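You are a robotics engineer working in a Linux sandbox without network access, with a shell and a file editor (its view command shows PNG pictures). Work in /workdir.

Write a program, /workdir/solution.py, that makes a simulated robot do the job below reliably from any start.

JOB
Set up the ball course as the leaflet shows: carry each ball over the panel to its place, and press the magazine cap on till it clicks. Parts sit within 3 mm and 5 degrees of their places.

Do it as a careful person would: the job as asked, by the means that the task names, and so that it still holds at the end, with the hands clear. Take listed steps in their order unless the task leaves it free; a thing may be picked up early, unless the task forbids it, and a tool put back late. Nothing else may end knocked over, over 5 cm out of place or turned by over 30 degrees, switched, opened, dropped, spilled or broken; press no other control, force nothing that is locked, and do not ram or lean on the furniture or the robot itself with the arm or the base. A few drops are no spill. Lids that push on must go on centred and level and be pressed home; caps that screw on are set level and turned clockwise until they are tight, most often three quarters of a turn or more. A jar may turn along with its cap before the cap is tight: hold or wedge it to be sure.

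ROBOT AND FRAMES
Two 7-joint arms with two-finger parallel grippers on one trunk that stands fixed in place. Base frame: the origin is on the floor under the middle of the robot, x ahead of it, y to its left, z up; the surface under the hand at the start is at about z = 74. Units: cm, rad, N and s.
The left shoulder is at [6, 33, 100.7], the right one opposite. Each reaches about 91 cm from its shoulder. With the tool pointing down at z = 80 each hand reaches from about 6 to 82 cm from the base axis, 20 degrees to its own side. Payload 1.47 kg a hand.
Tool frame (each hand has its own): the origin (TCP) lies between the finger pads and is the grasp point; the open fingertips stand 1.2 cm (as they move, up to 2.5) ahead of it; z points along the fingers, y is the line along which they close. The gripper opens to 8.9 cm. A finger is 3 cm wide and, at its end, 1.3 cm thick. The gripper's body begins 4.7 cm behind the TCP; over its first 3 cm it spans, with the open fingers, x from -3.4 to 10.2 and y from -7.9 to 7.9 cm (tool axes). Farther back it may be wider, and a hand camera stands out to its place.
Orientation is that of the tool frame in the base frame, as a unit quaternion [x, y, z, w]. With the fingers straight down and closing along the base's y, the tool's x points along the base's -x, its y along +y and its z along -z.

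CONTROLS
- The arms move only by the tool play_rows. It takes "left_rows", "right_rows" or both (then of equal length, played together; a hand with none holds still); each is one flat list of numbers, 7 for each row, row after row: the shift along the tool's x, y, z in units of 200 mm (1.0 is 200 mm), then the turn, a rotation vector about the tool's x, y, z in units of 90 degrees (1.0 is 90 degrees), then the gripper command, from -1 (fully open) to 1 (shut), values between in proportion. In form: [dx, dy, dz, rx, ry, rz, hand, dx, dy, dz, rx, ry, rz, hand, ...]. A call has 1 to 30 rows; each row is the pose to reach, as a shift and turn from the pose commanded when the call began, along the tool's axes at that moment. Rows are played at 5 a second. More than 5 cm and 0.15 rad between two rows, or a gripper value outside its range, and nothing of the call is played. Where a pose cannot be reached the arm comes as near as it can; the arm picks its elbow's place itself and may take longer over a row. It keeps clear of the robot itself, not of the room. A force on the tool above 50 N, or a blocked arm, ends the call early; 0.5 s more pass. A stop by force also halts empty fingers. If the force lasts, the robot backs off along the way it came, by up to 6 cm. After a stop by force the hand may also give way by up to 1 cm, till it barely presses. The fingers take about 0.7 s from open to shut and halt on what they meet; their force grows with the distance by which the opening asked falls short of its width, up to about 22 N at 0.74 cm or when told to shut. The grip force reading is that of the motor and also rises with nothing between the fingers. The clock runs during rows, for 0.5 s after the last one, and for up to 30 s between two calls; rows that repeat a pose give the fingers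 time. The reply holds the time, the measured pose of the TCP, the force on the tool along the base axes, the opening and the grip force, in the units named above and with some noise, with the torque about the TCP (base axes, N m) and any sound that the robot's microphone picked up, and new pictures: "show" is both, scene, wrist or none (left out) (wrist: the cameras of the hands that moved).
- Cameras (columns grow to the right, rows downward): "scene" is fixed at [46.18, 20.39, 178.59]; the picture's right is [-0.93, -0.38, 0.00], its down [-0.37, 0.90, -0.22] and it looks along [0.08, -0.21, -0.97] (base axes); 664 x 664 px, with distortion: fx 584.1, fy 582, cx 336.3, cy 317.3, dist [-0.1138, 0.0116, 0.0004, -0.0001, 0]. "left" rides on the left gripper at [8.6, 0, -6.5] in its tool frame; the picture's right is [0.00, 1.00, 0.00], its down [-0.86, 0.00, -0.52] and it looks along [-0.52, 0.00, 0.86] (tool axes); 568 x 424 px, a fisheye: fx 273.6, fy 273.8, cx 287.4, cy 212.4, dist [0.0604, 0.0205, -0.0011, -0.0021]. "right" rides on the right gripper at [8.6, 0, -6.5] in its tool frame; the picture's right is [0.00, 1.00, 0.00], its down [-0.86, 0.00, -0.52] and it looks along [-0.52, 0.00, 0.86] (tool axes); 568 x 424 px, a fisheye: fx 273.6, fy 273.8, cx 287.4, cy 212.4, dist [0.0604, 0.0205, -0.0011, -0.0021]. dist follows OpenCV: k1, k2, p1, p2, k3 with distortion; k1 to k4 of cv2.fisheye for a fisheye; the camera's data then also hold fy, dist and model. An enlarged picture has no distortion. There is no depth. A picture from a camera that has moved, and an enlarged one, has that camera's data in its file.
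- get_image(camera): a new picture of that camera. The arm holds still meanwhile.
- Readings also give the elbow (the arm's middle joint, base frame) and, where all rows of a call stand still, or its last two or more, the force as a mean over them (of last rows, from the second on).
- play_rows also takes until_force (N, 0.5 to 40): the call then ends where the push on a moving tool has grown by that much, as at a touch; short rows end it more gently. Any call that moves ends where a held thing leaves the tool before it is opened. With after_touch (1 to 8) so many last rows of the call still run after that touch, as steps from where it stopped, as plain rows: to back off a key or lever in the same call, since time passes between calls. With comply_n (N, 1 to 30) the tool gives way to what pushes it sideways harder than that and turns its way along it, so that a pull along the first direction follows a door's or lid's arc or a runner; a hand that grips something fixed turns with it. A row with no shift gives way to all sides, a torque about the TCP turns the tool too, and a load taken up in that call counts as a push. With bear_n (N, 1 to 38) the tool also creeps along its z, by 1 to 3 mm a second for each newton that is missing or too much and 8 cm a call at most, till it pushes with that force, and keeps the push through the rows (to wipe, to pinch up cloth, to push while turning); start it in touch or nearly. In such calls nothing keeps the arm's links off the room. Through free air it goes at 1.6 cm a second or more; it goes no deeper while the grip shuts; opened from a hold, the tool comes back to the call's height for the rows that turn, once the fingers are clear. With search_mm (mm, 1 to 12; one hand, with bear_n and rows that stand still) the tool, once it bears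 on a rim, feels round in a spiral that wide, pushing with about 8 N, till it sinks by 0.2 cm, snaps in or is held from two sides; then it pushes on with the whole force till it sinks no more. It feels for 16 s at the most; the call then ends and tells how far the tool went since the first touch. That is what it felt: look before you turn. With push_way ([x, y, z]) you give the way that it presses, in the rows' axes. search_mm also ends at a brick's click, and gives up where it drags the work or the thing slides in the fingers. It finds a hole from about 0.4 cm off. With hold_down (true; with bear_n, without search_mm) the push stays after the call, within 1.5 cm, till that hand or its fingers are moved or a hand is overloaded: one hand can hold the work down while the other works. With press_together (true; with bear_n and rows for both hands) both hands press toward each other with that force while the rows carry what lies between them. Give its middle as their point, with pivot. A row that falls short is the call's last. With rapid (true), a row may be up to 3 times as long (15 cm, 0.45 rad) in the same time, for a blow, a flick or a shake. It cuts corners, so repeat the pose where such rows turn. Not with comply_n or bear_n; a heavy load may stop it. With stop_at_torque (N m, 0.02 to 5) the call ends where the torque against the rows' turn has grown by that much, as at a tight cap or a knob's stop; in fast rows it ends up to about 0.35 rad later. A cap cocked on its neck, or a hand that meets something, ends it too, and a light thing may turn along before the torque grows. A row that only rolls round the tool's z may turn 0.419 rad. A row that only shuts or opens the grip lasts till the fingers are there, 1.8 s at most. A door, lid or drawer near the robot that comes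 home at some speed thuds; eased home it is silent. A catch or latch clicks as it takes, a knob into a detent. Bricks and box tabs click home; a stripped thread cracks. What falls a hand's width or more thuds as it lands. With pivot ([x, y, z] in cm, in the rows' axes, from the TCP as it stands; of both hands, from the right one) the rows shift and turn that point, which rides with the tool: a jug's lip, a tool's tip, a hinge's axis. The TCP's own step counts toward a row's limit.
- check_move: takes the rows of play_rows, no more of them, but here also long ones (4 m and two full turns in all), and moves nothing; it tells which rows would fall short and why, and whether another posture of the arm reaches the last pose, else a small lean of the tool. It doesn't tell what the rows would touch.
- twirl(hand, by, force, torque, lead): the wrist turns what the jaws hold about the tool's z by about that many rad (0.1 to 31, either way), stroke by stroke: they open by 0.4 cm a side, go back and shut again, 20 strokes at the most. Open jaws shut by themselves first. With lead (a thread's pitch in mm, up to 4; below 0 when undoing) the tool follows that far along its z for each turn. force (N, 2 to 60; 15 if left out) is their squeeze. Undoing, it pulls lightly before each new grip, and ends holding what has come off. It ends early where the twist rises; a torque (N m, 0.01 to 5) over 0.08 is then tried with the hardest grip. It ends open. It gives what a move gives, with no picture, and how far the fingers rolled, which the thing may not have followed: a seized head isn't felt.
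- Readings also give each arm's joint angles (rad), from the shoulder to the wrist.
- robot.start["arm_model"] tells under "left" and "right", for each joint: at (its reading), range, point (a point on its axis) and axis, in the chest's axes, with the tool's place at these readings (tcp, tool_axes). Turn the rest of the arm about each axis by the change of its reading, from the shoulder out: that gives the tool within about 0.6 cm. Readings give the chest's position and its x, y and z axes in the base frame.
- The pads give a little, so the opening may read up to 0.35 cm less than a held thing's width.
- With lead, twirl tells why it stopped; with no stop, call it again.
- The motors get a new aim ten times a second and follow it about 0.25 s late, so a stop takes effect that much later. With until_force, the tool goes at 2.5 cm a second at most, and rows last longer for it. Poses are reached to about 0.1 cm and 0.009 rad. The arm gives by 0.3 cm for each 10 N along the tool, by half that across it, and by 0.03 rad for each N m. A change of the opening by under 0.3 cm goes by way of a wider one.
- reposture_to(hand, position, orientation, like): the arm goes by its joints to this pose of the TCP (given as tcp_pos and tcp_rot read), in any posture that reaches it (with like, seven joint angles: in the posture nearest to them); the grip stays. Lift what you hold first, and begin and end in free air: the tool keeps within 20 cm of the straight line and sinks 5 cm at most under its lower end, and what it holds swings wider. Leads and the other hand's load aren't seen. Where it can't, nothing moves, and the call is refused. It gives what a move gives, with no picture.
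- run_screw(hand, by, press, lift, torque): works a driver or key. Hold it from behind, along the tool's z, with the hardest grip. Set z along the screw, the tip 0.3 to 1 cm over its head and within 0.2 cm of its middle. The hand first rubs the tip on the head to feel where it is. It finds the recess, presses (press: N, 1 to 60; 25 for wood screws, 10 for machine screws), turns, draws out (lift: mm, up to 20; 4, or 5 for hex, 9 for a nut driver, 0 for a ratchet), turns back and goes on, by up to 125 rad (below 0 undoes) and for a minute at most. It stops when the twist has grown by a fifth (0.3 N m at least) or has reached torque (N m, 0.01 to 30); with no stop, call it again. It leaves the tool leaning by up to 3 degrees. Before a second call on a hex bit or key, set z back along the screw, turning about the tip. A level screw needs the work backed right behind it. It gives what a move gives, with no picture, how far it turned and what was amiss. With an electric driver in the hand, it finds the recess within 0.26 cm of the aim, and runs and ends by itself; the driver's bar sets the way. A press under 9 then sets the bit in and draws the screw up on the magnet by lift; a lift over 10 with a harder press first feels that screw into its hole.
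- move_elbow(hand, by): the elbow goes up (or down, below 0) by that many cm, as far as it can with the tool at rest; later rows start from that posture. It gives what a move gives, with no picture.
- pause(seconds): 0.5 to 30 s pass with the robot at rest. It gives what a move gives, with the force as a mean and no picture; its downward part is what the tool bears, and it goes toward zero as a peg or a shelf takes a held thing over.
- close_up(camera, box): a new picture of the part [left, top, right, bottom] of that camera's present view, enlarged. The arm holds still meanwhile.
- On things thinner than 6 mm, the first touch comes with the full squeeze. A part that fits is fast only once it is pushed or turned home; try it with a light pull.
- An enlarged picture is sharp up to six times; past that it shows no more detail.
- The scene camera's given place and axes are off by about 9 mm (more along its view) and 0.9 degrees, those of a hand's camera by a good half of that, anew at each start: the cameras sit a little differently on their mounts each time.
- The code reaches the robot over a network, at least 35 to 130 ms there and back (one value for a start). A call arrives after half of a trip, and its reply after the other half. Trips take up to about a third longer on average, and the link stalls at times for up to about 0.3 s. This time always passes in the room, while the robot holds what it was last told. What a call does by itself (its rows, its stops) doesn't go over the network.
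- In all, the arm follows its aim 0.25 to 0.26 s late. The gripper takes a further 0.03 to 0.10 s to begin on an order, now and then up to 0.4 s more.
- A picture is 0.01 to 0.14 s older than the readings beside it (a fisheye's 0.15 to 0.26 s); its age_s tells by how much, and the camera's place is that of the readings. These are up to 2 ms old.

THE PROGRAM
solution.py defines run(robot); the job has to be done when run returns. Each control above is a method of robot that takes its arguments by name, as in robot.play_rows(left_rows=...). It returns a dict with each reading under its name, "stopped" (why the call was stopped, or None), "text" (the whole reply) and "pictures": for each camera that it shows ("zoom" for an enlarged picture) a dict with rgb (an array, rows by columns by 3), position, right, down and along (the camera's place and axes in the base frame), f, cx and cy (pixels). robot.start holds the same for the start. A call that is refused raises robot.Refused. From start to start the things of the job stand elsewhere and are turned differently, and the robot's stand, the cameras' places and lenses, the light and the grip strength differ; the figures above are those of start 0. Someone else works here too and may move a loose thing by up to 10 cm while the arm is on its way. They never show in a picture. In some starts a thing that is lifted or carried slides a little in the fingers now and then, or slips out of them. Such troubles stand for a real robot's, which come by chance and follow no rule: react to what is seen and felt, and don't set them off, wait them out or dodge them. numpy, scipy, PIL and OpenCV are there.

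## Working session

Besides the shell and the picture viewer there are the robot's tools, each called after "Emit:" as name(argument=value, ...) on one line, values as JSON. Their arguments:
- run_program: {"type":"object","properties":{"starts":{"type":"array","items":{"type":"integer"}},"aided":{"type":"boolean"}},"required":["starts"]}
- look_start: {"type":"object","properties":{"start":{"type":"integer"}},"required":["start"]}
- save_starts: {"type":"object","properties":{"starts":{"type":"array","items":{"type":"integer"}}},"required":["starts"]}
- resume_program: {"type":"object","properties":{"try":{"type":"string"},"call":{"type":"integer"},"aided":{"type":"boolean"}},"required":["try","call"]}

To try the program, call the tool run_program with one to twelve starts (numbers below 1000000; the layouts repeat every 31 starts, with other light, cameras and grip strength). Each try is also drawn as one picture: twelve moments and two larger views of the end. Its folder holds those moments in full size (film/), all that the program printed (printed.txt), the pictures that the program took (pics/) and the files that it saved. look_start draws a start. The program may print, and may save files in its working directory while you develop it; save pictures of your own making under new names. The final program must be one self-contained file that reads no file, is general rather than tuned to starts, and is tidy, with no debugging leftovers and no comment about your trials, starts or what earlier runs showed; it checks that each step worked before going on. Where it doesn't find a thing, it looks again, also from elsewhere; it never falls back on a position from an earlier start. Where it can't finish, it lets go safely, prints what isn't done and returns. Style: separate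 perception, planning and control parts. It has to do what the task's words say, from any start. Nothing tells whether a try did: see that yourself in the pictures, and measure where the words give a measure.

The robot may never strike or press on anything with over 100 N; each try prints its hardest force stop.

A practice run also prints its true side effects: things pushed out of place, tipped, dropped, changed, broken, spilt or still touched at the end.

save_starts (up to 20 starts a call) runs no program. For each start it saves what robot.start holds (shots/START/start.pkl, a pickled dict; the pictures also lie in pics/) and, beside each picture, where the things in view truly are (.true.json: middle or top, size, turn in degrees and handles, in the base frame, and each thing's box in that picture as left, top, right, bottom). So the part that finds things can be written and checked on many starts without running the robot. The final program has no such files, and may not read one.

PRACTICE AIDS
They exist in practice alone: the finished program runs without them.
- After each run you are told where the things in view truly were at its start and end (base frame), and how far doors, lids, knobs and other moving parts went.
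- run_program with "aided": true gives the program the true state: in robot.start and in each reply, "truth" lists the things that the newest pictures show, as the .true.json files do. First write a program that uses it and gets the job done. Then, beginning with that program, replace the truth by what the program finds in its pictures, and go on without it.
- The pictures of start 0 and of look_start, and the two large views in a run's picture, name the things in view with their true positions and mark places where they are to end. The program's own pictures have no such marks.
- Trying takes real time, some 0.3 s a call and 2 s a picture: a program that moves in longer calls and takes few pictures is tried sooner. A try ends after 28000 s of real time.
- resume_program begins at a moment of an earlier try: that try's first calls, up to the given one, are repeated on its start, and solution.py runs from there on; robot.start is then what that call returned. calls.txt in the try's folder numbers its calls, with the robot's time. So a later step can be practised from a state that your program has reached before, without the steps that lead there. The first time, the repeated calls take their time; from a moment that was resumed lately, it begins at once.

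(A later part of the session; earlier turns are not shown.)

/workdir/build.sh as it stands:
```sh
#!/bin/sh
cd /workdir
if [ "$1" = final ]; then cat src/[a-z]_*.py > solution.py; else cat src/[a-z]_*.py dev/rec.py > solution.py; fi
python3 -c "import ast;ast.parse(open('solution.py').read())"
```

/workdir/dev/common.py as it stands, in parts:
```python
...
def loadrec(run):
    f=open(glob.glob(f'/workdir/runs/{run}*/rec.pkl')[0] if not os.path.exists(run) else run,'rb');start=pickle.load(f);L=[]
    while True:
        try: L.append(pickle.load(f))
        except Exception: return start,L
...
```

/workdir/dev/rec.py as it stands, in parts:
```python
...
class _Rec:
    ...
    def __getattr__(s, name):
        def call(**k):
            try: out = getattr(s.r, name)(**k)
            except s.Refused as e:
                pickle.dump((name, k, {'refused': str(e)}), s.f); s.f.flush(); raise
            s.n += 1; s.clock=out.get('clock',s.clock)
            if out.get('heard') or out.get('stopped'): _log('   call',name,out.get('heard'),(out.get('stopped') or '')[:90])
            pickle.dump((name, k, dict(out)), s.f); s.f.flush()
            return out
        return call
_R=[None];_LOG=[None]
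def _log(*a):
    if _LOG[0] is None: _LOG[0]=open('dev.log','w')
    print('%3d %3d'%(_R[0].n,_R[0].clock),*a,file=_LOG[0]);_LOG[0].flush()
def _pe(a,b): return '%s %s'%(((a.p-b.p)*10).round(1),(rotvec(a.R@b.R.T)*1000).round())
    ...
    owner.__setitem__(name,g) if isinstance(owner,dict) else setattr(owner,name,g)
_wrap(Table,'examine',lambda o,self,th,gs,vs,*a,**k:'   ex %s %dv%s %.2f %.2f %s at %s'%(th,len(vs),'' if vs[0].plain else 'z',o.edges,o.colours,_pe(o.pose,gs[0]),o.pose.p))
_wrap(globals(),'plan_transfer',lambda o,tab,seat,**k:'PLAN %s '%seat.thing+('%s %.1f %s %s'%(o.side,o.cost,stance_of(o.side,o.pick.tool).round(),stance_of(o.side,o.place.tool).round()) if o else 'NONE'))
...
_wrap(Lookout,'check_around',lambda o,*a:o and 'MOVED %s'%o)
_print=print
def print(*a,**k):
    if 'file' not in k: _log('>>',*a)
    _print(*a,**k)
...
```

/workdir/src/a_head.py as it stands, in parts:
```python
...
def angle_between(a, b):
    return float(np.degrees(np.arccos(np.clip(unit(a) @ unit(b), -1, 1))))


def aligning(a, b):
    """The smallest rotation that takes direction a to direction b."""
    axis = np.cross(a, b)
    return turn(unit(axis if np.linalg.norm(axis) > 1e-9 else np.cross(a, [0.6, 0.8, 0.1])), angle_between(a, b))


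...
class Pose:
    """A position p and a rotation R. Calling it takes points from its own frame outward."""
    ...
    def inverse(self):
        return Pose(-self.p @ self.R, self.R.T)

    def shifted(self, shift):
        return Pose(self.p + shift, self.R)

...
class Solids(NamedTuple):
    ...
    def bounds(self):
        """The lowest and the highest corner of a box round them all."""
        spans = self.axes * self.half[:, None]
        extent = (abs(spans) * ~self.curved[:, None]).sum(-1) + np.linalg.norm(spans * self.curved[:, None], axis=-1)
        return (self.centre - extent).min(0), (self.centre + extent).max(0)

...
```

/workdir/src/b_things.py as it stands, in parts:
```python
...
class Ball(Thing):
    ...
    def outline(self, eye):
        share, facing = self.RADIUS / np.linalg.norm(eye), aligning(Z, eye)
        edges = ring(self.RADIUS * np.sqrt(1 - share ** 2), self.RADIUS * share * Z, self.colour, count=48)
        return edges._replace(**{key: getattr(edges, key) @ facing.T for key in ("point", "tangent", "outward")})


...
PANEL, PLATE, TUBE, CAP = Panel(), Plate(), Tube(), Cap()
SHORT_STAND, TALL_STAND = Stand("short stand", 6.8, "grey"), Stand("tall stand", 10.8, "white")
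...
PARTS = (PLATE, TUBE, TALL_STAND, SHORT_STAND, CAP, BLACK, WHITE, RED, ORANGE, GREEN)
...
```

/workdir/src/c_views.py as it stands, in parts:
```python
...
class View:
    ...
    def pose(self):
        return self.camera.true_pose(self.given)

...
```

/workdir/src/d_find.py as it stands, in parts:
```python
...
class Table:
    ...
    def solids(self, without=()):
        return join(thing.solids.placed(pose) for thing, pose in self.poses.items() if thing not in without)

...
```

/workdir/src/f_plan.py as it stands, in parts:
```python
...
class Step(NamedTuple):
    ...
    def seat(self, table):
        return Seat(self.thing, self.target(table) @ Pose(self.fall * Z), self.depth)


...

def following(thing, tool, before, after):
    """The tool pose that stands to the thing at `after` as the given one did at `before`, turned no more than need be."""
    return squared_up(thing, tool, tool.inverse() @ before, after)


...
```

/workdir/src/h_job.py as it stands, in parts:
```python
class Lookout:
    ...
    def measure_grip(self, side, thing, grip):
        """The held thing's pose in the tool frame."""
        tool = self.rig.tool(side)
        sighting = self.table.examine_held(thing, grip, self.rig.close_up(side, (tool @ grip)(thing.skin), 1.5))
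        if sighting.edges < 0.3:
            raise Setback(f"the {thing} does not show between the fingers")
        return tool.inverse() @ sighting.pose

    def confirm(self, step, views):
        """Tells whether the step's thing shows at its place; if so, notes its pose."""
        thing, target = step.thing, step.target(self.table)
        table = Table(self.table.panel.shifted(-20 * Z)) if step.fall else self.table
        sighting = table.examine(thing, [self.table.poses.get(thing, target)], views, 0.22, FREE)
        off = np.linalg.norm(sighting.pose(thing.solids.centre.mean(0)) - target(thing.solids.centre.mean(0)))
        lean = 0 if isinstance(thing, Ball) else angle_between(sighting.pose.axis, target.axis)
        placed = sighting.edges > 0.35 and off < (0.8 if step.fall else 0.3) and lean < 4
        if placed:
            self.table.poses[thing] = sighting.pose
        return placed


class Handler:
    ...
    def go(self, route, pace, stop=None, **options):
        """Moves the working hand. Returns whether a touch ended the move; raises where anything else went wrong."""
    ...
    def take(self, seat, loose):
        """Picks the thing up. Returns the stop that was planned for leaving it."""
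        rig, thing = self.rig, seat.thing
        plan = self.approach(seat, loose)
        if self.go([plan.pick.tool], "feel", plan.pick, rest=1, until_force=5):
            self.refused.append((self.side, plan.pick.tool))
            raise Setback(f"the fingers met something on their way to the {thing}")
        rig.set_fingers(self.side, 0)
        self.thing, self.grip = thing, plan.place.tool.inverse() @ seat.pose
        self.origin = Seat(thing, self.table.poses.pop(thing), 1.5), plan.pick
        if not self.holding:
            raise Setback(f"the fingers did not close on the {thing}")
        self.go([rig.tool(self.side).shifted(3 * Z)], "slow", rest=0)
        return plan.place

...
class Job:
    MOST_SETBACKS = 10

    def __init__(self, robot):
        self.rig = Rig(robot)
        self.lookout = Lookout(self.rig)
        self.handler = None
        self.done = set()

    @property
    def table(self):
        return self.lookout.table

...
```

```bash
cd /workdir/dev; cat > t8.py <<'E'
from common import *
for run,name,i0,i1,i2 in (('012_start93','hurdle plate',26,28,31),('012_start94','hurdle plate',26,28,31),('012_start93','magazine tube',45,47,50)):
  start,L=loadrec(run)
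  side='right' if 'plate' in name else 'left'
  def tool(i):
    while side+'_tcp_pos' not in L[i-1][2]: i-=1
    r=L[i-1][2];return Pose(r[side+'_tcp_pos'],Rotation.from_quat(r[side+'_tcp_rot']).as_matrix())
  c=lambda i:np.array([t for t in L[i-1][2]['truth'] if t['name']==name][0]['centre'])
  print(run,name,[L[i-1][0] for i in range(i0,i2+1)])
  print(tool(i1-1).inverse()(c(i0)),tool(i1).inverse()(c(i0)),tool(i2).inverse()(c(i2)),tool(i1).p,tool(i2).p)
  print(L[i2-1][2]['text'][:600])
E
python3 t8.py | cut -c1-700
```

```text
012_start93 hurdle plate ['close_up', 'play_rows', 'play_rows', 'play_rows', 'play_rows', 'close_up']
[-0.69 -0.13  3.66] [-0.67 -0.11  3.63] [-0.73 -0.03  3.52] [47.6   8.41 82.69] [65.21 -0.03 91.39]
1.24 times; it has an f, cx and cy of its own
012_start94 hurdle plate ['close_up', 'play_rows', 'play_rows', 'play_rows', 'play_rows', 'close_up']
[-0.09  0.02  3.66] [-0.1   0.01  3.68] [-0.06 -0.04  3.64] [40.01  4.88 82.68] [55.45 -4.95 91.44]
1.24 times; it has an f, cx and cy of its own
012_start93 magazine tube ['close_up', 'play_rows', 'play_rows', 'play_rows', 'play_rows', 'close_up']
[-0.19  0.09  4.91] [-0.2   0.11  4.93] [-0.1  -0.01  4.9 ] [66.31 31.24 85.03] [65.4  11.53 93.3 ]
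1.69 times; it has an f, cx and cy of its own
```

```bash
cd /workdir/dev; cat > t8.py <<'E'
from common import *
start,L=loadrec('012_start93')
for i in range(26,42):
    n,k,r=L[i-1];print(i,n,[ (t['centre'],t['tilt']) for t in r.get('truth',[]) if 'hurdle' in t['name']])
print(L[29][2]['text'])
print({k:v for k,v in L[29][2].items() if k not in('text','truth')})
E
python3 t8.py | cut -c1-1700
```

```text
26 close_up [([47.5, 8.4, 79.0], 0)]
27 play_rows [([47.5, 8.4, 79.0], 0)]
28 play_rows [([47.6, 8.4, 79.0], 0)]
29 play_rows [([47.7, 8.4, 82.1], 0)]
30 play_rows [([65.1, 0.0, 87.8], 0)]
31 close_up [([65.1, 0.0, 87.8], 0)]
32 play_rows [([65.6, 0.1, 86.0], 0)]
33 play_rows [([65.5, 0.1, 86.4], 3)]
34 play_rows [([65.4, 0.1, 86.4], 3)]
35 play_rows [([65.5, 0.0, 84.3], 0)]
36 play_rows [([65.6, 0.0, 81.8], 1)]
37 play_rows [([65.6, 0.0, 81.3], 1)]
38 play_rows [([65.6, 0.0, 81.2], 0)]
39 play_rows [([65.6, 0.0, 81.2], 0)]
40 close_up [([65.6, 0.0, 81.2], 0)]
41 play_rows [([65.6, 0.0, 81.2], 0)]
clock: 60.4
left_tcp_pos: [30.08, 45.92, 110.4]
left_tcp_rot: [0.996, -0.001, 0.087, 0.0]
left_ft_force: [0.9, 0.2, -0.1]
left_mean force: [-0.11, 0.01, 0.23]
left_torque: [0.03, -0.03, 0.01]
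left_opening: 8.87
left_gripper_force: 0.1
left_joint angles: [-2.587, 1.105, 2.599, 2.313, -0.524, 1.662, 0.145]
left_elbow: [-13.32, 48.1, 117.86]
right_tcp_pos: [65.21, -0.03, 91.39]
right_tcp_rot: [0.996, 0.0, 0.087, 0.0]
right_ft_force: [-0.1, -0.4, -0.8]
right_mean force: [0.03, 0.28, -0.92]
right_torque: [0.0, 0.05, 0.0]
right_opening: 0.61
right_gripper_force: 27.0
right_joint angles: [-1.998, -0.902, 2.14, 1.279, 0.716, 1.169, 0.176]
right_elbow: [20.2, -12.12, 116.39]
right joints allow a turn about the tool's z of: [2.967, -3.491]
chest position: [-0.0, -0.0, 100.69]
chest axes: [[1.0, 0.0, 0.0], [0.0, 1.0, 0.0], [0.0, 0.0, 1.0]]
{'stopped': None, 'clock': 60.4, 'left_tcp_pos': [30.08, 45.92, 110.4], 'left_tcp_rot': [0.996, -0.001, 0.087, 0.0], 'left_ft_force': [0.9, 0.2, -0.1], 'left_mean force': [-0.11, 0.01, 0.23], 'left_torque': [0.03, -0.03, 0.01], 'left_opening': 8.87, 'left_gripper_force': 0.1, 'left_joint angles': [-2.587, 1.105, 2.599, 2.313, -0.524, 1.662, 0.145], 'left_elbow': [-13.32, 48.1, 117.86], 'right_tcp_pos': [65.21, -0.03, 91.39], 'right_tcp_rot': [0.996, 0.0, 0.087, 0.0], 'right_ft_force': [-0.1, -0.4, -0.8], 'right_mean force': [0.03, 0.28, -0.92], 'right_torque': [0.0, 0.05, 0.0], 'right_opening': 0.61, 'right_gripper_force': 27.0, 'right_joint angles': [-1.998, -0.902, 2.14, 1.279, 0.716, 1.169, 0.176], 'right_elbow': [20.2, -12.12, 116.39], "right joints allow a turn about the tool's z of": [2.967, -3.491], 'chest position': [-0.0, -0.0, 100.69], 'chest axes': [[1.0, 0.0, 0.0], [0.0, 1.0, 0.0], [0.0, 0.0, 1.0]], 'pictures': {}}
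```

View /workdir/v/leaf.png

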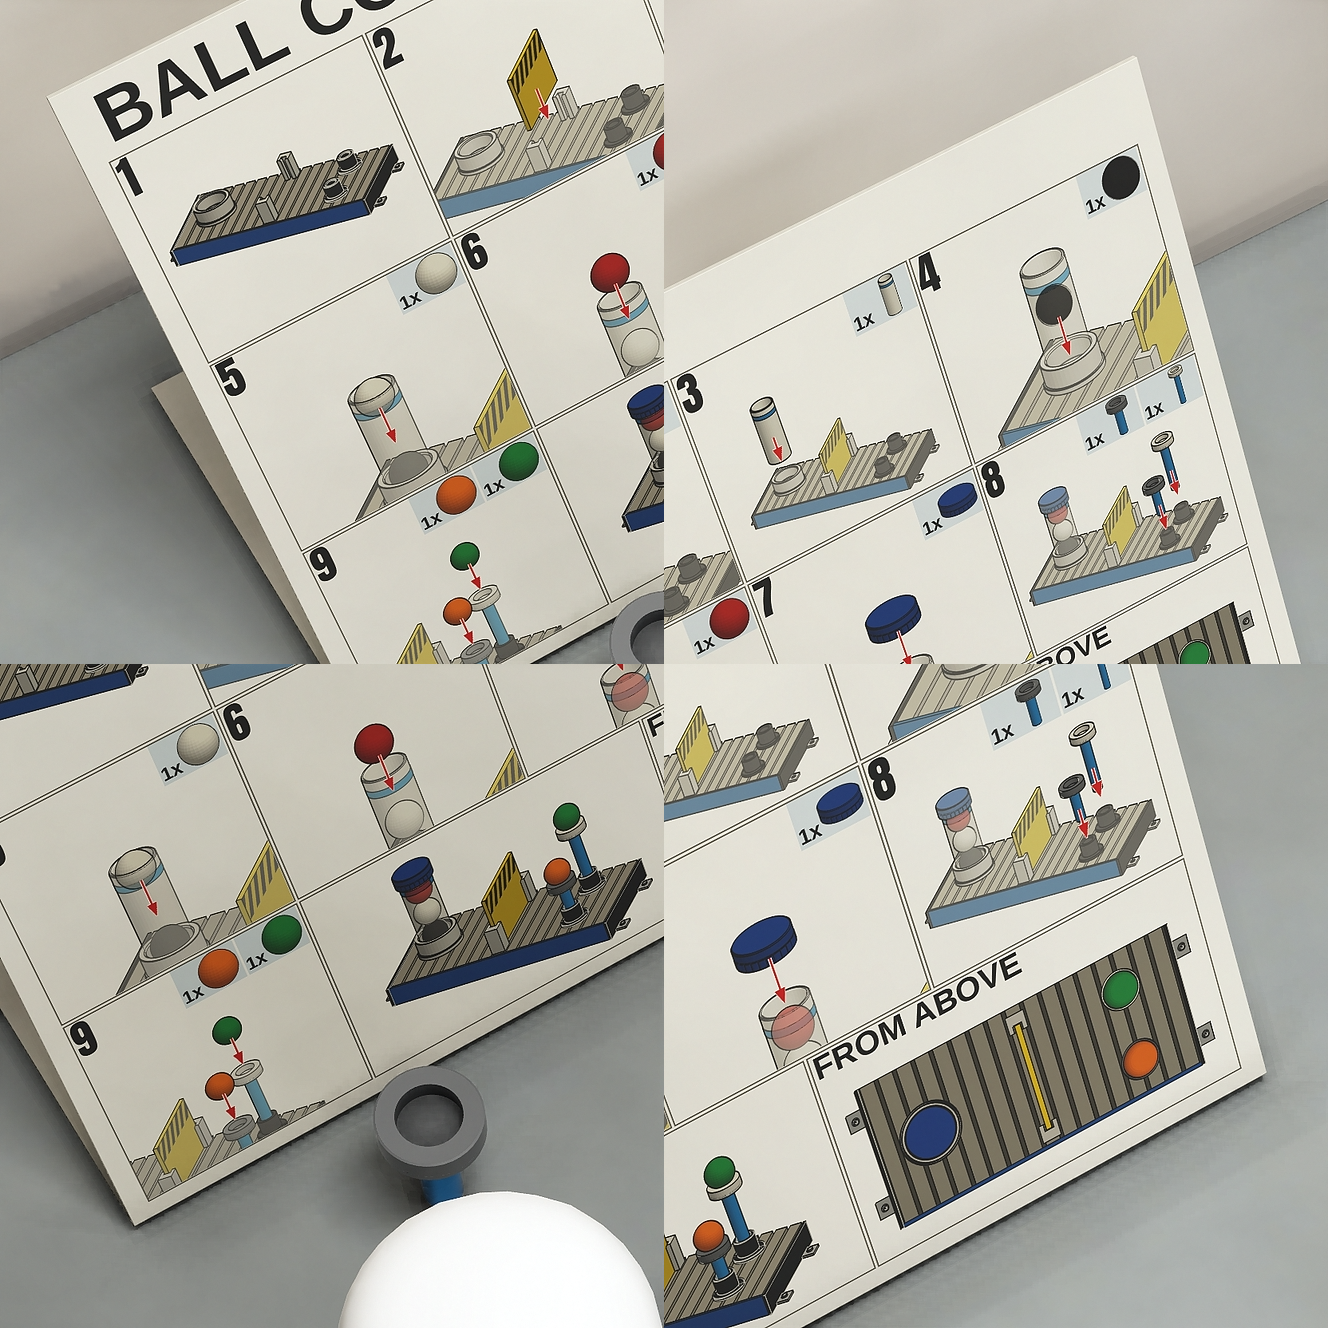

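```bash
cd /workdir; python3 - <<'E'
import re
def sub(f,a,b):
    s=open(f).read();assert a in s,(f,a);open(f,'w').write(s.replace(a,b,1))
sub('src/f_plan.py','def following(','''def clamped(thing, grip):
    """The pose in the tool frame that the closing fingers give a thing: centred and square between the pads."""
    if thing is PLATE:
        squaring = aligning(grip.R[:, 1], np.sign(grip.R[1, 1]) * Y)
    else:
        squaring = np.eye(3) if isinstance(thing, Ball) else aligning(grip.axis, grip.axis * [1, 0, 1])
    return Pose(squaring @ grip.p * [1, 0, 1], squaring @ grip.R)


def following(''')
sub('src/h_job.py','''        self.thing, self.grip = thing, plan.place.tool.inverse() @ seat.pose
''','''        self.thing, self.grip = thing, clamped(thing, rig.tool(self.side).inverse() @ self.table.poses[thing])
''')
sub('src/h_job.py','''        self.go([rig.tool(self.side).shifted(3 * Z)], "slow", rest=0)
''','''        self.lookout.measure_grip(self.side, thing, self.grip)
        self.go([rig.tool(self.side).shifted(3 * Z)], "slow", rest=0)
''')
sub('src/h_job.py','''        return tool.inverse() @ sighting.pose
''','''        found = tool.inverse() @ sighting.pose
        return grip if np.linalg.norm(found.p - grip.p) < 0.35 and angle_between(found.axis, grip.axis) < 1.5 else found
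''')
sub('src/h_job.py','''off < (0.8 if step.fall else 0.3) and lean < 4''','''off < (2.0 if step.fall else 0.7) and lean < 5''')
sub('src/b_things.py','''self.RADIUS * share * Z, self.colour, count=48)''','''self.RADIUS * share * Z, None if self.colour == "white" else self.colour, count=48)''')
sub('src/h_job.py','''MOST_SETBACKS = 10''','''MOST_SETBACKS = 3''')
s=open('dev/rec.py').read()
s=s.replace("            pickle.dump((name, k, dict(out)), s.f)","            _truth(name,out)\n            pickle.dump((name, k, dict(out)), s.f)")
s=s.replace("_R=[None];","""_J=[None];_T={}
_NAMES={PLATE:'hurdle plate',TUBE:'magazine tube',CAP:'magazine cap',SHORT_STAND:'short ball stand',TALL_STAND:'tall ball stand'}
def _mid(th): lo,hi=th.solids.bounds();return (lo+hi)/2
def _true(th,near,out=None):
    L=[t for t in (out or _T.get('last',{})).get('truth',[]) if t['name']==_NAMES.get(th,'practice ball')]
    return min(L,key=lambda t:np.linalg.norm(t['centre']-near)) if L else None
def _truth(name,out):
    if 'truth' not in out: return
    _T['last']=out
    h=_J[0] and _J[0].handler
    if not h or h.thing is None or h.side+'_tcp_pos' not in out:
        if not h or h.thing is None: _T.pop('g',None)
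        return
    tool=Pose(out[h.side+'_tcp_pos'],Rotation.from_quat(out[h.side+'_tcp_rot']).as_matrix())
    t=_true(h.thing,(tool@h.grip)(_mid(h.thing)),out)
    if t is None: return
    g=tool.inverse()(t['centre']);old=_T.setdefault('g',h.grip(_mid(h.thing)))
    if np.linalg.norm(g-old)>0.16:
        _log('   TRUE slide',h.thing,((g-old)*10).round(1),'tilt',t['tilt'],'at',t['centre'],'open',out[h.side+'_opening']);_T['g']=g
def _terr(th,pose):
    t=_true(th,pose(_mid(th))) if th in PARTS else None
    return ' TERR %s t%s'%(((pose(_mid(th))-t['centre'])*10).round(1),t['tilt']) if t else ''
_R=[None];""")
s=s.replace("_pe(o.pose,gs[0]),o.pose.p))","_pe(o.pose,gs[0]),o.pose.p)+_terr(th,o.pose))")
s=s.replace("_print=print\n","_ji=Job.__init__\ndef _jinit(self,r): _ji(self,r);_J[0]=self\nJob.__init__=_jinit\n_print=print\n")
open('dev/rec.py','w').write(s)
E
./build.sh
```

```text
(no output)
```

Emit:
run_program(starts=[93,94,95,96,98,99,100,101], aided=true)

```text
start 93: the program ran to its end; ended at 329 s after 205 calls; force stops 0; side effects: none; picture: runs/013_start93/film.png
truly, at the start (base frame, cm): magazine tube middle [66.1, 31.1, 80.1], turned -91.0 degrees; tall ball stand middle [53.0, 34.3, 79.4], turned -29.0 degrees; short ball stand middle [53.6, 22.7, 75.5], turned 85.0 degrees; hurdle plate middle [47.5, 8.4, 79.0], turned -89.0 degrees; practice ball middle [47.4, -15.9, 75.9], turned 104.0 degrees; practice ball middle [83.4, -13.8, 75.9], turned -177.0 degrees; practice ball middle [54.9, -17.2, 75.9], turned 60.0 degrees; practice ball middle [48.0, -4.2, 75.9], turned 62.0 degrees; practice ball middle [60.7, -44.3, 75.9], turned 19.0 degrees; magazine cap middle [82.0, 22.3, 74.9], turned 174.0 degrees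; parts rack middle [47.3, 15.4, 75.3], turned -89.0 degrees; ball rack middle [61.5, -28.5, 74.5], turned -90.0 degrees
truly, at the end (base frame, cm): magazine tube middle [65.5, 11.5, 83.7], turned -112.0 degrees; tall ball stand middle [53.0, 34.3, 79.4], turned -29.0 degrees; short ball stand middle [48.5, -1.4, 75.5], turned 23.0 degrees; hurdle plate middle [65.6, 0.0, 81.2], turned 180.0 degrees; practice ball middle [65.4, 11.5, 79.5], turned 136.0 degrees; practice ball middle [65.6, 11.7, 83.3], turned 52.0 degrees; practice ball middle [55.6, 1.0, 75.9], turned -36.0 degrees; practice ball middle [60.7, -44.3, 75.9], turned 19.0 degrees; magazine cap middle [65.5, 11.5, 89.9], turned 160.0 degrees
Setback: the short stand does not show at its place.
Setback: the fingers met something on their way to the short stand.
Setback: the fingers met something on their way to the short stand.
Not done: short stand, tall stand, orange ball, green ball
real 542 cpu 45

start 94: the program ran to its end; ended at 149 s after 86 calls; force stops 0; side effects: none; picture: runs/013_start94/film.png
truly, at the start (base frame, cm): magazine tube middle [78.4, 20.9, 80.1], turned 93.0 degrees; tall ball stand middle [58.5, 20.0, 79.4], turned 0.0 degrees; short ball stand middle [73.9, -0.2, 77.4], turned -23.0 degrees; hurdle plate middle [40.0, 4.8, 79.0], turned -97.0 degrees; practice ball middle [37.3, -22.8, 75.9], turned 115.0 degrees; practice ball middle [41.4, -7.3, 75.9], turned 67.0 degrees; practice ball middle [67.7, -18.8, 75.9], turned -108.0 degrees; practice ball middle [47.3, -32.7, 76.4], turned -32.0 degrees; practice ball middle [45.6, -47.0, 75.9], turned 47.0 degrees; magazine cap middle [56.0, 28.1, 74.9], turned 147.0 degrees; ball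 rack middle [52.7, -32.6, 74.5], turned -93.0 degrees; parts rack middle [40.9, 11.7, 75.3], turned -97.0 degrees
truly, at the end (base frame, cm): magazine tube middle [78.4, 20.9, 80.1], turned 93.0 degrees; tall ball stand middle [58.5, 20.0, 79.4], turned 0.0 degrees; short ball stand middle [73.9, -0.2, 77.4], turned -23.0 degrees; hurdle plate middle [55.6, -5.0, 81.2], turned -180.0 degrees; practice ball middle [37.3, -22.8, 75.9], turned 115.0 degrees; practice ball middle [41.4, -7.3, 75.9], turned 67.0 degrees; practice ball middle [67.7, -18.8, 75.9], turned -108.0 degrees; practice ball middle [47.3, -32.7, 76.4], turned -32.0 degrees; practice ball middle [45.6, -47.0, 75.9], turned 47.0 degrees; magazine cap middle [56.0, 28.1, 74.9], turned 147.0 degrees; ball rack middle [52.7, -32.6, 74.5], turned -93.0 degrees
Setback: the hurdle plate does not show at its place.
Setback: the hurdle plate was not found.
Setback: the hurdle plate was not found.
Not done: hurdle plate, tube, black ball, white ball, red ball, cap, short stand, tall stand, orange ball, green ball
real 289 cpu 42

start 95: the program ran to its end; ended at 138 s after 105 calls; force stops 0; side effects: none; picture: runs/013_start95/film.png
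truly, at the start (base frame, cm): magazine tube middle [71.0, 35.7, 80.1], turned -48.0 degrees; tall ball stand middle [67.8, 23.3, 79.4], turned -71.0 degrees; short ball stand middle [36.5, -14.5, 77.4], turned 28.0 degrees; hurdle plate middle [47.1, 13.0, 79.0], turned -90.0 degrees; practice ball middle [79.6, -13.5, 75.9], turned -167.0 degrees; practice ball middle [50.2, -10.4, 75.9], turned 29.0 degrees; practice ball middle [42.2, -26.4, 75.9], turned 44.0 degrees; practice ball middle [56.4, -23.5, 76.4], turned 11.0 degrees; practice ball middle [64.0, -37.1, 75.9], turned 30.0 degrees; magazine cap middle [58.1, 36.2, 74.9], turned 90.0 degrees; ball rack middle [56.5, -23.5, 74.5], turned -90.0 degrees; ring binder middle [82.5, -52.0, 89.9], turned -90.0 degrees; parts rack middle [47.0, 20.0, 75.3], turned -90.0 degrees
truly, at the end (base frame, cm): magazine tube middle [71.0, 35.7, 80.1], turned -48.0 degrees; tall ball stand middle [67.8, 23.3, 79.4], turned -71.0 degrees; short ball stand middle [36.5, -14.5, 77.4], turned 28.0 degrees; hurdle plate middle [46.6, 12.9, 79.1], turned -90.0 degrees; practice ball middle [79.6, -13.5, 75.9], turned -167.0 degrees; practice ball middle [50.2, -10.4, 75.9], turned 29.0 degrees; practice ball middle [42.2, -26.4, 75.9], turned 44.0 degrees; practice ball middle [56.4, -23.5, 76.4], turned 11.0 degrees; practice ball middle [64.0, -37.1, 75.9], turned 30.0 degrees; magazine cap middle [58.1, 36.2, 74.9], turned 90.0 degrees
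Setback: the hurdle plate slipped out of the fingers.
Setback: the hurdle plate could not be made out from above.
Setback: the hurdle plate could not be made out from above.
Not done: hurdle plate, tube, black ball, white ball, red ball, cap, short stand, tall stand, orange ball, green ball
real 305 cpu 40

start 96: the program ran to its end; ended at 270 s after 169 calls; force stops 0; side effects: none; picture: runs/013_start96/film.png
truly, at the start (base frame, cm): magazine tube middle [63.7, 25.3, 80.1], turned -6.0 degrees; tall ball stand middle [39.2, 36.6, 79.4], turned 46.0 degrees; short ball stand middle [45.6, -7.4, 77.4], turned -132.0 degrees; hurdle plate middle [39.1, 19.6, 79.0], turned -115.0 degrees; practice ball middle [40.3, -30.0, 75.9], turned 165.0 degrees; practice ball middle [36.5, -2.7, 75.9], turned -146.0 degrees; practice ball middle [69.0, -10.2, 75.9], turned -99.0 degrees; practice ball middle [69.7, -27.3, 76.4], turned -91.0 degrees; practice ball middle [50.4, -37.5, 75.9], turned -15.0 degrees; magazine cap middle [60.5, 41.7, 74.9], turned -88.0 degrees; parts rack middle [42.0, 25.9, 75.3], turned -115.0 degrees
truly, at the end (base frame, cm): magazine tube middle [55.6, 16.5, 83.7], turned -23.0 degrees; tall ball stand middle [39.2, 36.6, 79.4], turned 46.0 degrees; short ball stand middle [45.6, -7.4, 77.4], turned -132.0 degrees; hurdle plate middle [55.6, 5.0, 81.2], turned 180.0 degrees; practice ball middle [55.5, 16.4, 79.5], turned -141.0 degrees; practice ball middle [63.8, 37.9, 75.9], turned -149.0 degrees; practice ball middle [55.6, 16.6, 83.3], turned -102.0 degrees; practice ball middle [69.7, -27.3, 76.4], turned -91.0 degrees; practice ball middle [50.4, -37.5, 75.9], turned -15.0 degrees; magazine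 cap middle [60.5, 41.7, 74.9], turned -88.0 degrees; parts rack middle [42.0, 25.9, 75.3], turned -115.0 degrees
Setback: the red ball does not show at its place.
Setback: the red ball was not found.
Setback: the red ball was not found.
Not done: red ball, cap, short stand, tall stand, orange ball, green ball
real 476 cpu 53

start 98: the program ran to its end; ended at 320 s after 201 calls; force stops 0; side effects: none; picture: runs/013_start98/film.png
truly, at the start (base frame, cm): magazine tube middle [49.0, 21.8, 80.1], turned 41.0 degrees; tall ball stand middle [46.4, -12.3, 79.4], turned 55.0 degrees; short ball stand middle [38.0, 11.3, 78.2], turned -180.0 degrees; hurdle plate middle [40.8, -1.0, 79.0], turned -90.0 degrees; practice ball middle [35.6, -19.4, 75.9], turned 80.0 degrees; practice ball middle [67.4, -22.9, 75.9], turned -79.0 degrees; practice ball middle [48.2, -28.8, 76.4], turned -16.0 degrees; practice ball middle [43.2, -44.3, 75.9], turned -118.0 degrees; practice ball middle [62.4, -43.8, 75.9], turned 59.0 degrees; magazine cap middle [75.3, 22.9, 74.9], turned 2.0 degrees; ball rack middle [50.6, -31.3, 74.5], turned -101.0 degrees; parts rack middle [40.8, 6.0, 75.3], turned -90.0 degrees
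truly, at the end (base frame, cm): magazine tube middle [55.5, 6.5, 83.7], turned 24.0 degrees; tall ball stand middle [59.5, -16.0, 82.8], turned 82.0 degrees; short ball stand middle [51.5, -16.0, 80.8], turned 120.0 degrees; hurdle plate middle [55.6, -5.0, 81.2], turned 180.0 degrees; practice ball middle [55.7, 6.5, 79.5], turned 110.0 degrees; practice ball middle [55.4, 6.4, 83.3], turned 0.0 degrees; practice ball middle [59.5, -16.0, 89.6], turned -78.0 degrees; practice ball middle [51.5, -16.0, 85.6], turned 89.0 degrees; magazine cap middle [55.5, 6.5, 89.9], turned -24.0 degrees; ball rack middle [50.6, -31.3, 74.5], turned -101.0 degrees
The ball course is set up.
real 539 cpu 35

start 99: the program ran to its end; ended at 317 s after 207 calls; force stops 0; side effects: none; picture: runs/013_start99/film.png
truly, at the start (base frame, cm): magazine tube middle [42.6, 27.8, 80.1], turned -96.0 degrees; tall ball stand middle [34.5, 28.7, 79.4], turned -93.0 degrees; short ball stand middle [50.7, 24.8, 77.4], turned -142.0 degrees; hurdle plate middle [38.1, 2.1, 79.0], turned -95.0 degrees; practice ball middle [39.9, -8.7, 75.9], turned -89.0 degrees; practice ball middle [33.5, -12.1, 75.9], turned -79.0 degrees; practice ball middle [64.2, -10.9, 75.9], turned 28.0 degrees; practice ball middle [32.5, -22.6, 75.9], turned 173.0 degrees; practice ball middle [41.0, -44.8, 75.9], turned 117.0 degrees; magazine cap middle [61.0, 22.9, 74.9], turned -120.0 degrees; parts rack middle [38.6, 9.1, 75.3], turned -95.0 degrees; ball rack middle [46.5, -28.5, 74.5], turned -90.0 degrees; leaflet middle [80.1, 11.2, 87.3], turned -92.0 degrees
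truly, at the end (base frame, cm): magazine tube middle [50.5, 11.5, 83.7], turned -121.0 degrees; tall ball stand middle [54.5, -11.0, 82.8], turned -126.0 degrees; short ball stand middle [46.5, -11.0, 80.8], turned 179.0 degrees; hurdle plate middle [50.6, 0.0, 81.2], turned -180.0 degrees; practice ball middle [50.5, 11.7, 79.5], turned -51.0 degrees; practice ball middle [50.5, 11.4, 83.3], turned -28.0 degrees; practice ball middle [54.5, -11.0, 89.6], turned 173.0 degrees; practice ball middle [46.5, -11.0, 85.6], turned 157.0 degrees; magazine cap middle [50.5, 11.5, 89.9], turned -150.0 degrees; ball rack middle [46.5, -28.5, 74.5], turned -90.0 degrees
The ball course is set up.
real 522 cpu 37

start 100: the program ran to its end; ended at 195 s after 119 calls; force stops 0; side effects: none; picture: runs/013_start100/film.png
truly, at the start (base frame, cm): magazine tube middle [66.3, -4.3, 80.1], turned 176.0 degrees; tall ball stand middle [43.7, 33.8, 79.4], turned -93.0 degrees; short ball stand middle [38.3, -10.5, 77.4], turned 5.0 degrees; hurdle plate middle [41.1, 3.4, 79.0], turned -94.0 degrees; practice ball middle [36.9, -22.8, 75.9], turned 6.0 degrees; practice ball middle [50.3, -43.2, 75.9], turned -155.0 degrees; practice ball middle [67.0, -27.5, 75.9], turned -133.0 degrees; practice ball middle [41.8, -46.6, 75.9], turned -158.0 degrees; practice ball middle [45.0, -18.5, 75.9], turned 144.0 degrees; magazine cap middle [64.6, 14.9, 74.9], turned 64.0 degrees; ball rack middle [51.5, -33.5, 74.5], turned -90.0 degrees; parts rack middle [41.5, 10.4, 75.3], turned -94.0 degrees
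truly, at the end (base frame, cm): magazine tube middle [66.3, -4.3, 80.1], turned 176.0 degrees; tall ball stand middle [43.7, 33.8, 79.4], turned -93.0 degrees; short ball stand middle [38.3, -10.5, 77.4], turned 5.0 degrees; hurdle plate middle [55.6, -5.0, 81.2], turned 180.0 degrees; practice ball middle [36.9, -22.8, 75.9], turned 6.0 degrees; practice ball middle [50.3, -43.2, 75.9], turned -155.0 degrees; practice ball middle [67.0, -27.5, 75.9], turned -133.0 degrees; practice ball middle [41.8, -46.6, 75.9], turned -158.0 degrees; practice ball middle [45.0, -18.5, 75.9], turned 144.0 degrees; magazine cap middle [64.6, 14.9, 74.9], turned 64.0 degrees; ball rack middle [51.5, -33.5, 74.5], turned -90.0 degrees
Setback: the hurdle plate does not show at its place.
Setback: the hurdle plate was not found.
Setback: the hurdle plate does not show at its place.
Not done: hurdle plate, tube, black ball, white ball, red ball, cap, short stand, tall stand, orange ball, green ball
real 359 cpu 51

start 101: the program ran to its end; ended at 105 s after 62 calls; force stops 0; side effects: none; picture: runs/013_start101/film.png
truly, at the start (base frame, cm): magazine tube middle [61.1, 23.4, 80.1], turned 141.0 degrees; tall ball stand middle [33.8, 4.0, 79.4], turned -39.0 degrees; short ball stand middle [45.9, 6.5, 77.4], turned -176.0 degrees; hurdle plate middle [39.0, 3.0, 79.0], turned -90.0 degrees; practice ball middle [41.9, -17.5, 75.9], turned -174.0 degrees; practice ball middle [62.5, -30.2, 76.4], turned 120.0 degrees; practice ball middle [51.9, -49.8, 75.9], turned -100.0 degrees; practice ball middle [43.2, -8.7, 75.9], turned 84.0 degrees; practice ball middle [69.7, -16.3, 75.9], turned -140.0 degrees; magazine cap middle [69.4, 6.1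, 74.9], turned 118.0 degrees; parts rack middle [39.0, 10.0, 75.3], turned -90.0 degrees; ball rack middle [52.3, -32.8, 74.5], turned -92.0 degrees
truly, at the end (base frame, cm): magazine tube middle [61.1, 23.4, 80.1], turned 141.0 degrees; tall ball stand middle [33.8, 4.0, 79.4], turned -39.0 degrees; short ball stand middle [45.9, 6.5, 77.4], turned -176.0 degrees; hurdle plate middle [39.0, 3.0, 79.0], turned -90.0 degrees; practice ball middle [41.9, -17.5, 75.9], turned -174.0 degrees; practice ball middle [62.5, -30.2, 76.4], turned 120.0 degrees; practice ball middle [51.9, -49.8, 75.9], turned -100.0 degrees; practice ball middle [43.2, -8.7, 75.9], turned 84.0 degrees; practice ball middle [69.7, -16.3, 75.9], turned -140.0 degrees; magazine cap middle [69.4, 6.1, 74.9], turned 118.0 degrees; ball rack middle [52.3, -32.8, 74.5], turned -92.0 degrees
Setback: the fingers met something on their way to the hurdle plate.
Setback: the fingers met something on their way to the hurdle plate.
Setback: no hand can take the hurdle plate to its place.
Not done: hurdle plate, tube, black ball, white ball, red ball, cap, short stand, tall stand, orange ball, green ball
real 226 cpu 40
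```

```bash
cd /workdir/runs; for s in 93 94 95 96 98 99 100 101; do echo "== $s"; grep -E "TRUE|>>|MOVED|call" 013_start$s/dev.log | cut -c1-150 | grep -v "force on the tool changed" | head -24; done
```

```text
== 93
 75 133    call play_rows thud 
 75 133    TRUE slide black ball [  1.   -2.  113.4] tilt 12 at [65.6, 11.7, 79.9] open 5.24
 98 166    TRUE slide white ball [-25.6  -2.4  92.1] tilt 163 at [65.6, 11.7, 83.3] open 5.3
114 192    TRUE slide red ball [-1.1  1.7 42.1] tilt 36 at [65.4, 11.4, 87.1] open 5.28
128 213    call play_rows snap 
145 241    TRUE slide short stand [ 0.2 -0.3 -1.9] tilt 5 at [61.2, -10.9, 83.0] open 4.15
154 254    TRUE slide short stand [-1.2 -0.3 -2.3] tilt 17 at [60.6, -10.7, 83.0] open 4.15
160 263    TRUE slide short stand [ 0.   0.3 -3.2] tilt 25 at [60.2, -10.6, 81.4] open 4.15
161 264    TRUE slide short stand [-120.   -33.9  -97.6] tilt 77 at [46.7, -4.7, 75.6] open 5.69
163 267 >> Setback: the short stand does not show at its place.
178 289 >> Setback: the fingers met something on their way to the short stand.
192 310 >> Setback: the fingers met something on their way to the short stand.
205 328 >> Not done: short stand, tall stand, orange ball, green ball
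205 328 >> real 542 cpu 45
== 94
 41  80 >> Setback: the hurdle plate does not show at its place.
 59 108 >> Setback: the hurdle plate was not found.
 77 136 >> Setback: the hurdle plate was not found.
 86 148 >> Not done: hurdle plate, tube, black ball, white ball, red ball, cap, short stand, tall stand, orange ball, green ball
 86 148 >> real 289 cpu 42
== 95
 30  55    TRUE slide hurdle plate [ 0.2  1.2 30.6] tilt 0 at [47.0, 12.9, 79.0] open 0.02
 30  55 >> Setback: the hurdle plate slipped out of the fingers.
 31  56    TRUE slide hurdle plate [-0.1  2.9 -0.5] tilt 5 at [46.7, 12.9, 79.1] open 1.5
 32  57    TRUE slide hurdle plate [ 0.3  1.5 29.8] tilt 6 at [46.6, 12.9, 79.1] open 1.5
 63  90 >> Setback: the hurdle plate could not be made out from above.
 92 119 >> Setback: the hurdle plate could not be made out from above.
105 137 >> Not done: hurdle plate, tube, black ball, white ball, red ball, cap, short stand, tall stand, orange ball, green ball
105 137 >> real 305 cpu 40
== 96
 40  83    TRUE slide hurdle plate [2.2 0.4 0.7] tilt 0 at [55.6, 5.0, 81.2] open 2.07
 77 138    call play_rows thud 
 77 138    TRUE slide black ball [  0.3   0.9 114.2] tilt 13 at [55.5, 16.3, 79.7] open 5.29
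 97 166    call play_rows thud, thud 
 97 166    TRUE slide white ball [-27.8   1.8 149.6] tilt 13 at [55.5, 16.3, 79.5] open 5.26
113 192    TRUE slide red ball [-14.8  -0.9  78.1] tilt 21 at [55.6, 16.6, 83.3] open 5.29
115 194 >> Setback: the red ball does not show at its place.
133 219 >> Setback: the red ball was not found.
151 245 >> Setback: the red ball was not found.
169 269 >> Not done: red ball, cap, short stand, tall stand, orange ball, green ball
169 269 >> real 476 cpu 53
== 98
 76 126    call play_rows thud 
 76 126    TRUE slide black ball [ -0.5  -0.3 112.1] tilt 5 at [55.6, 6.5, 80.1] open 5.28
 93 154    TRUE slide white ball [-1.5 -1.2 79.8] tilt 24 at [55.4, 6.4, 83.3] open 5.27
111 181    TRUE slide red ball [ 1.  -1.  41.3] tilt 37 at [55.6, 6.5, 87.1] open 5.26
128 208    call play_rows snap 
129 210    TRUE slide cap [-3.1 -0.9 -0.4] tilt 0 at [55.5, 6.5, 89.9] open 6.97
201 319 >> The ball course is set up.
201 319 >> real 539 cpu 35
== 99
 74 125    call play_rows thud 
 74 125    TRUE slide black ball [ -0.1   1.1 118.6] tilt 24 at [50.6, 11.6, 79.6] open 5.32
 93 153    TRUE slide white ball [-0.6  1.4 80.1] tilt 48 at [50.5, 11.4, 83.3] open 5.35
111 178    TRUE slide red ball [ 0.2 -1.4 41.1] tilt 24 at [50.5, 11.6, 87.1] open 5.3
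129 205    call play_rows snap 
130 206    TRUE slide cap [-2.  -1.7  0.2] tilt 0 at [50.5, 11.5, 89.9] open 6.94
141 223    TRUE slide short stand [ 0.6 -0.5  7. ] tilt 0 at [46.8, -11.0, 84.6] open 4.12
149 233    TRUE slide short stand [-1.5  1.8 -0.5] tilt 0 at [46.5, -11.0, 80.8] open 5.72
178 279    TRUE slide orange ball [ 0.4 -0.3 -5.5] tilt 0 at [46.3, -10.8, 89.4] open 3.78
186 288    TRUE slide orange ball [-1.2  0.   2.8] tilt 5 at [46.5, -11.0, 85.6] open 5.28
207 317 >> The ball course is set up.
207 317 >> real 522 cpu 37
== 100
 44  79 >> Setback: the hurdle plate does not show at its place.
 62 107 >> Setback: the hurdle plate was not found.
 88 146    TRUE slide hurdle plate [-1.3 -0.5  8.2] tilt 0 at [55.6, -5.0, 84.2] open 0.62
101 168 >> Setback: the hurdle plate does not show at its place.
119 194 >> Not done: hurdle plate, tube, black ball, white ball, red ball, cap, short stand, tall stand, orange ball, green ball
119 194 >> real 359 cpu 51
== 101
 27  59 >> Setback: the fingers met something on their way to the hurdle plate.
 41  80 >> Setback: the fingers met something on their way to the hurdle plate.
 53  94 >> Setback: no hand can take the hurdle plate to its place.
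 62 105 >> Not done: hurdle plate, tube, black ball, white ball, red ball, cap, short stand, tall stand, orange ball, green ball
 62 105 >> real 226 cpu 40
```

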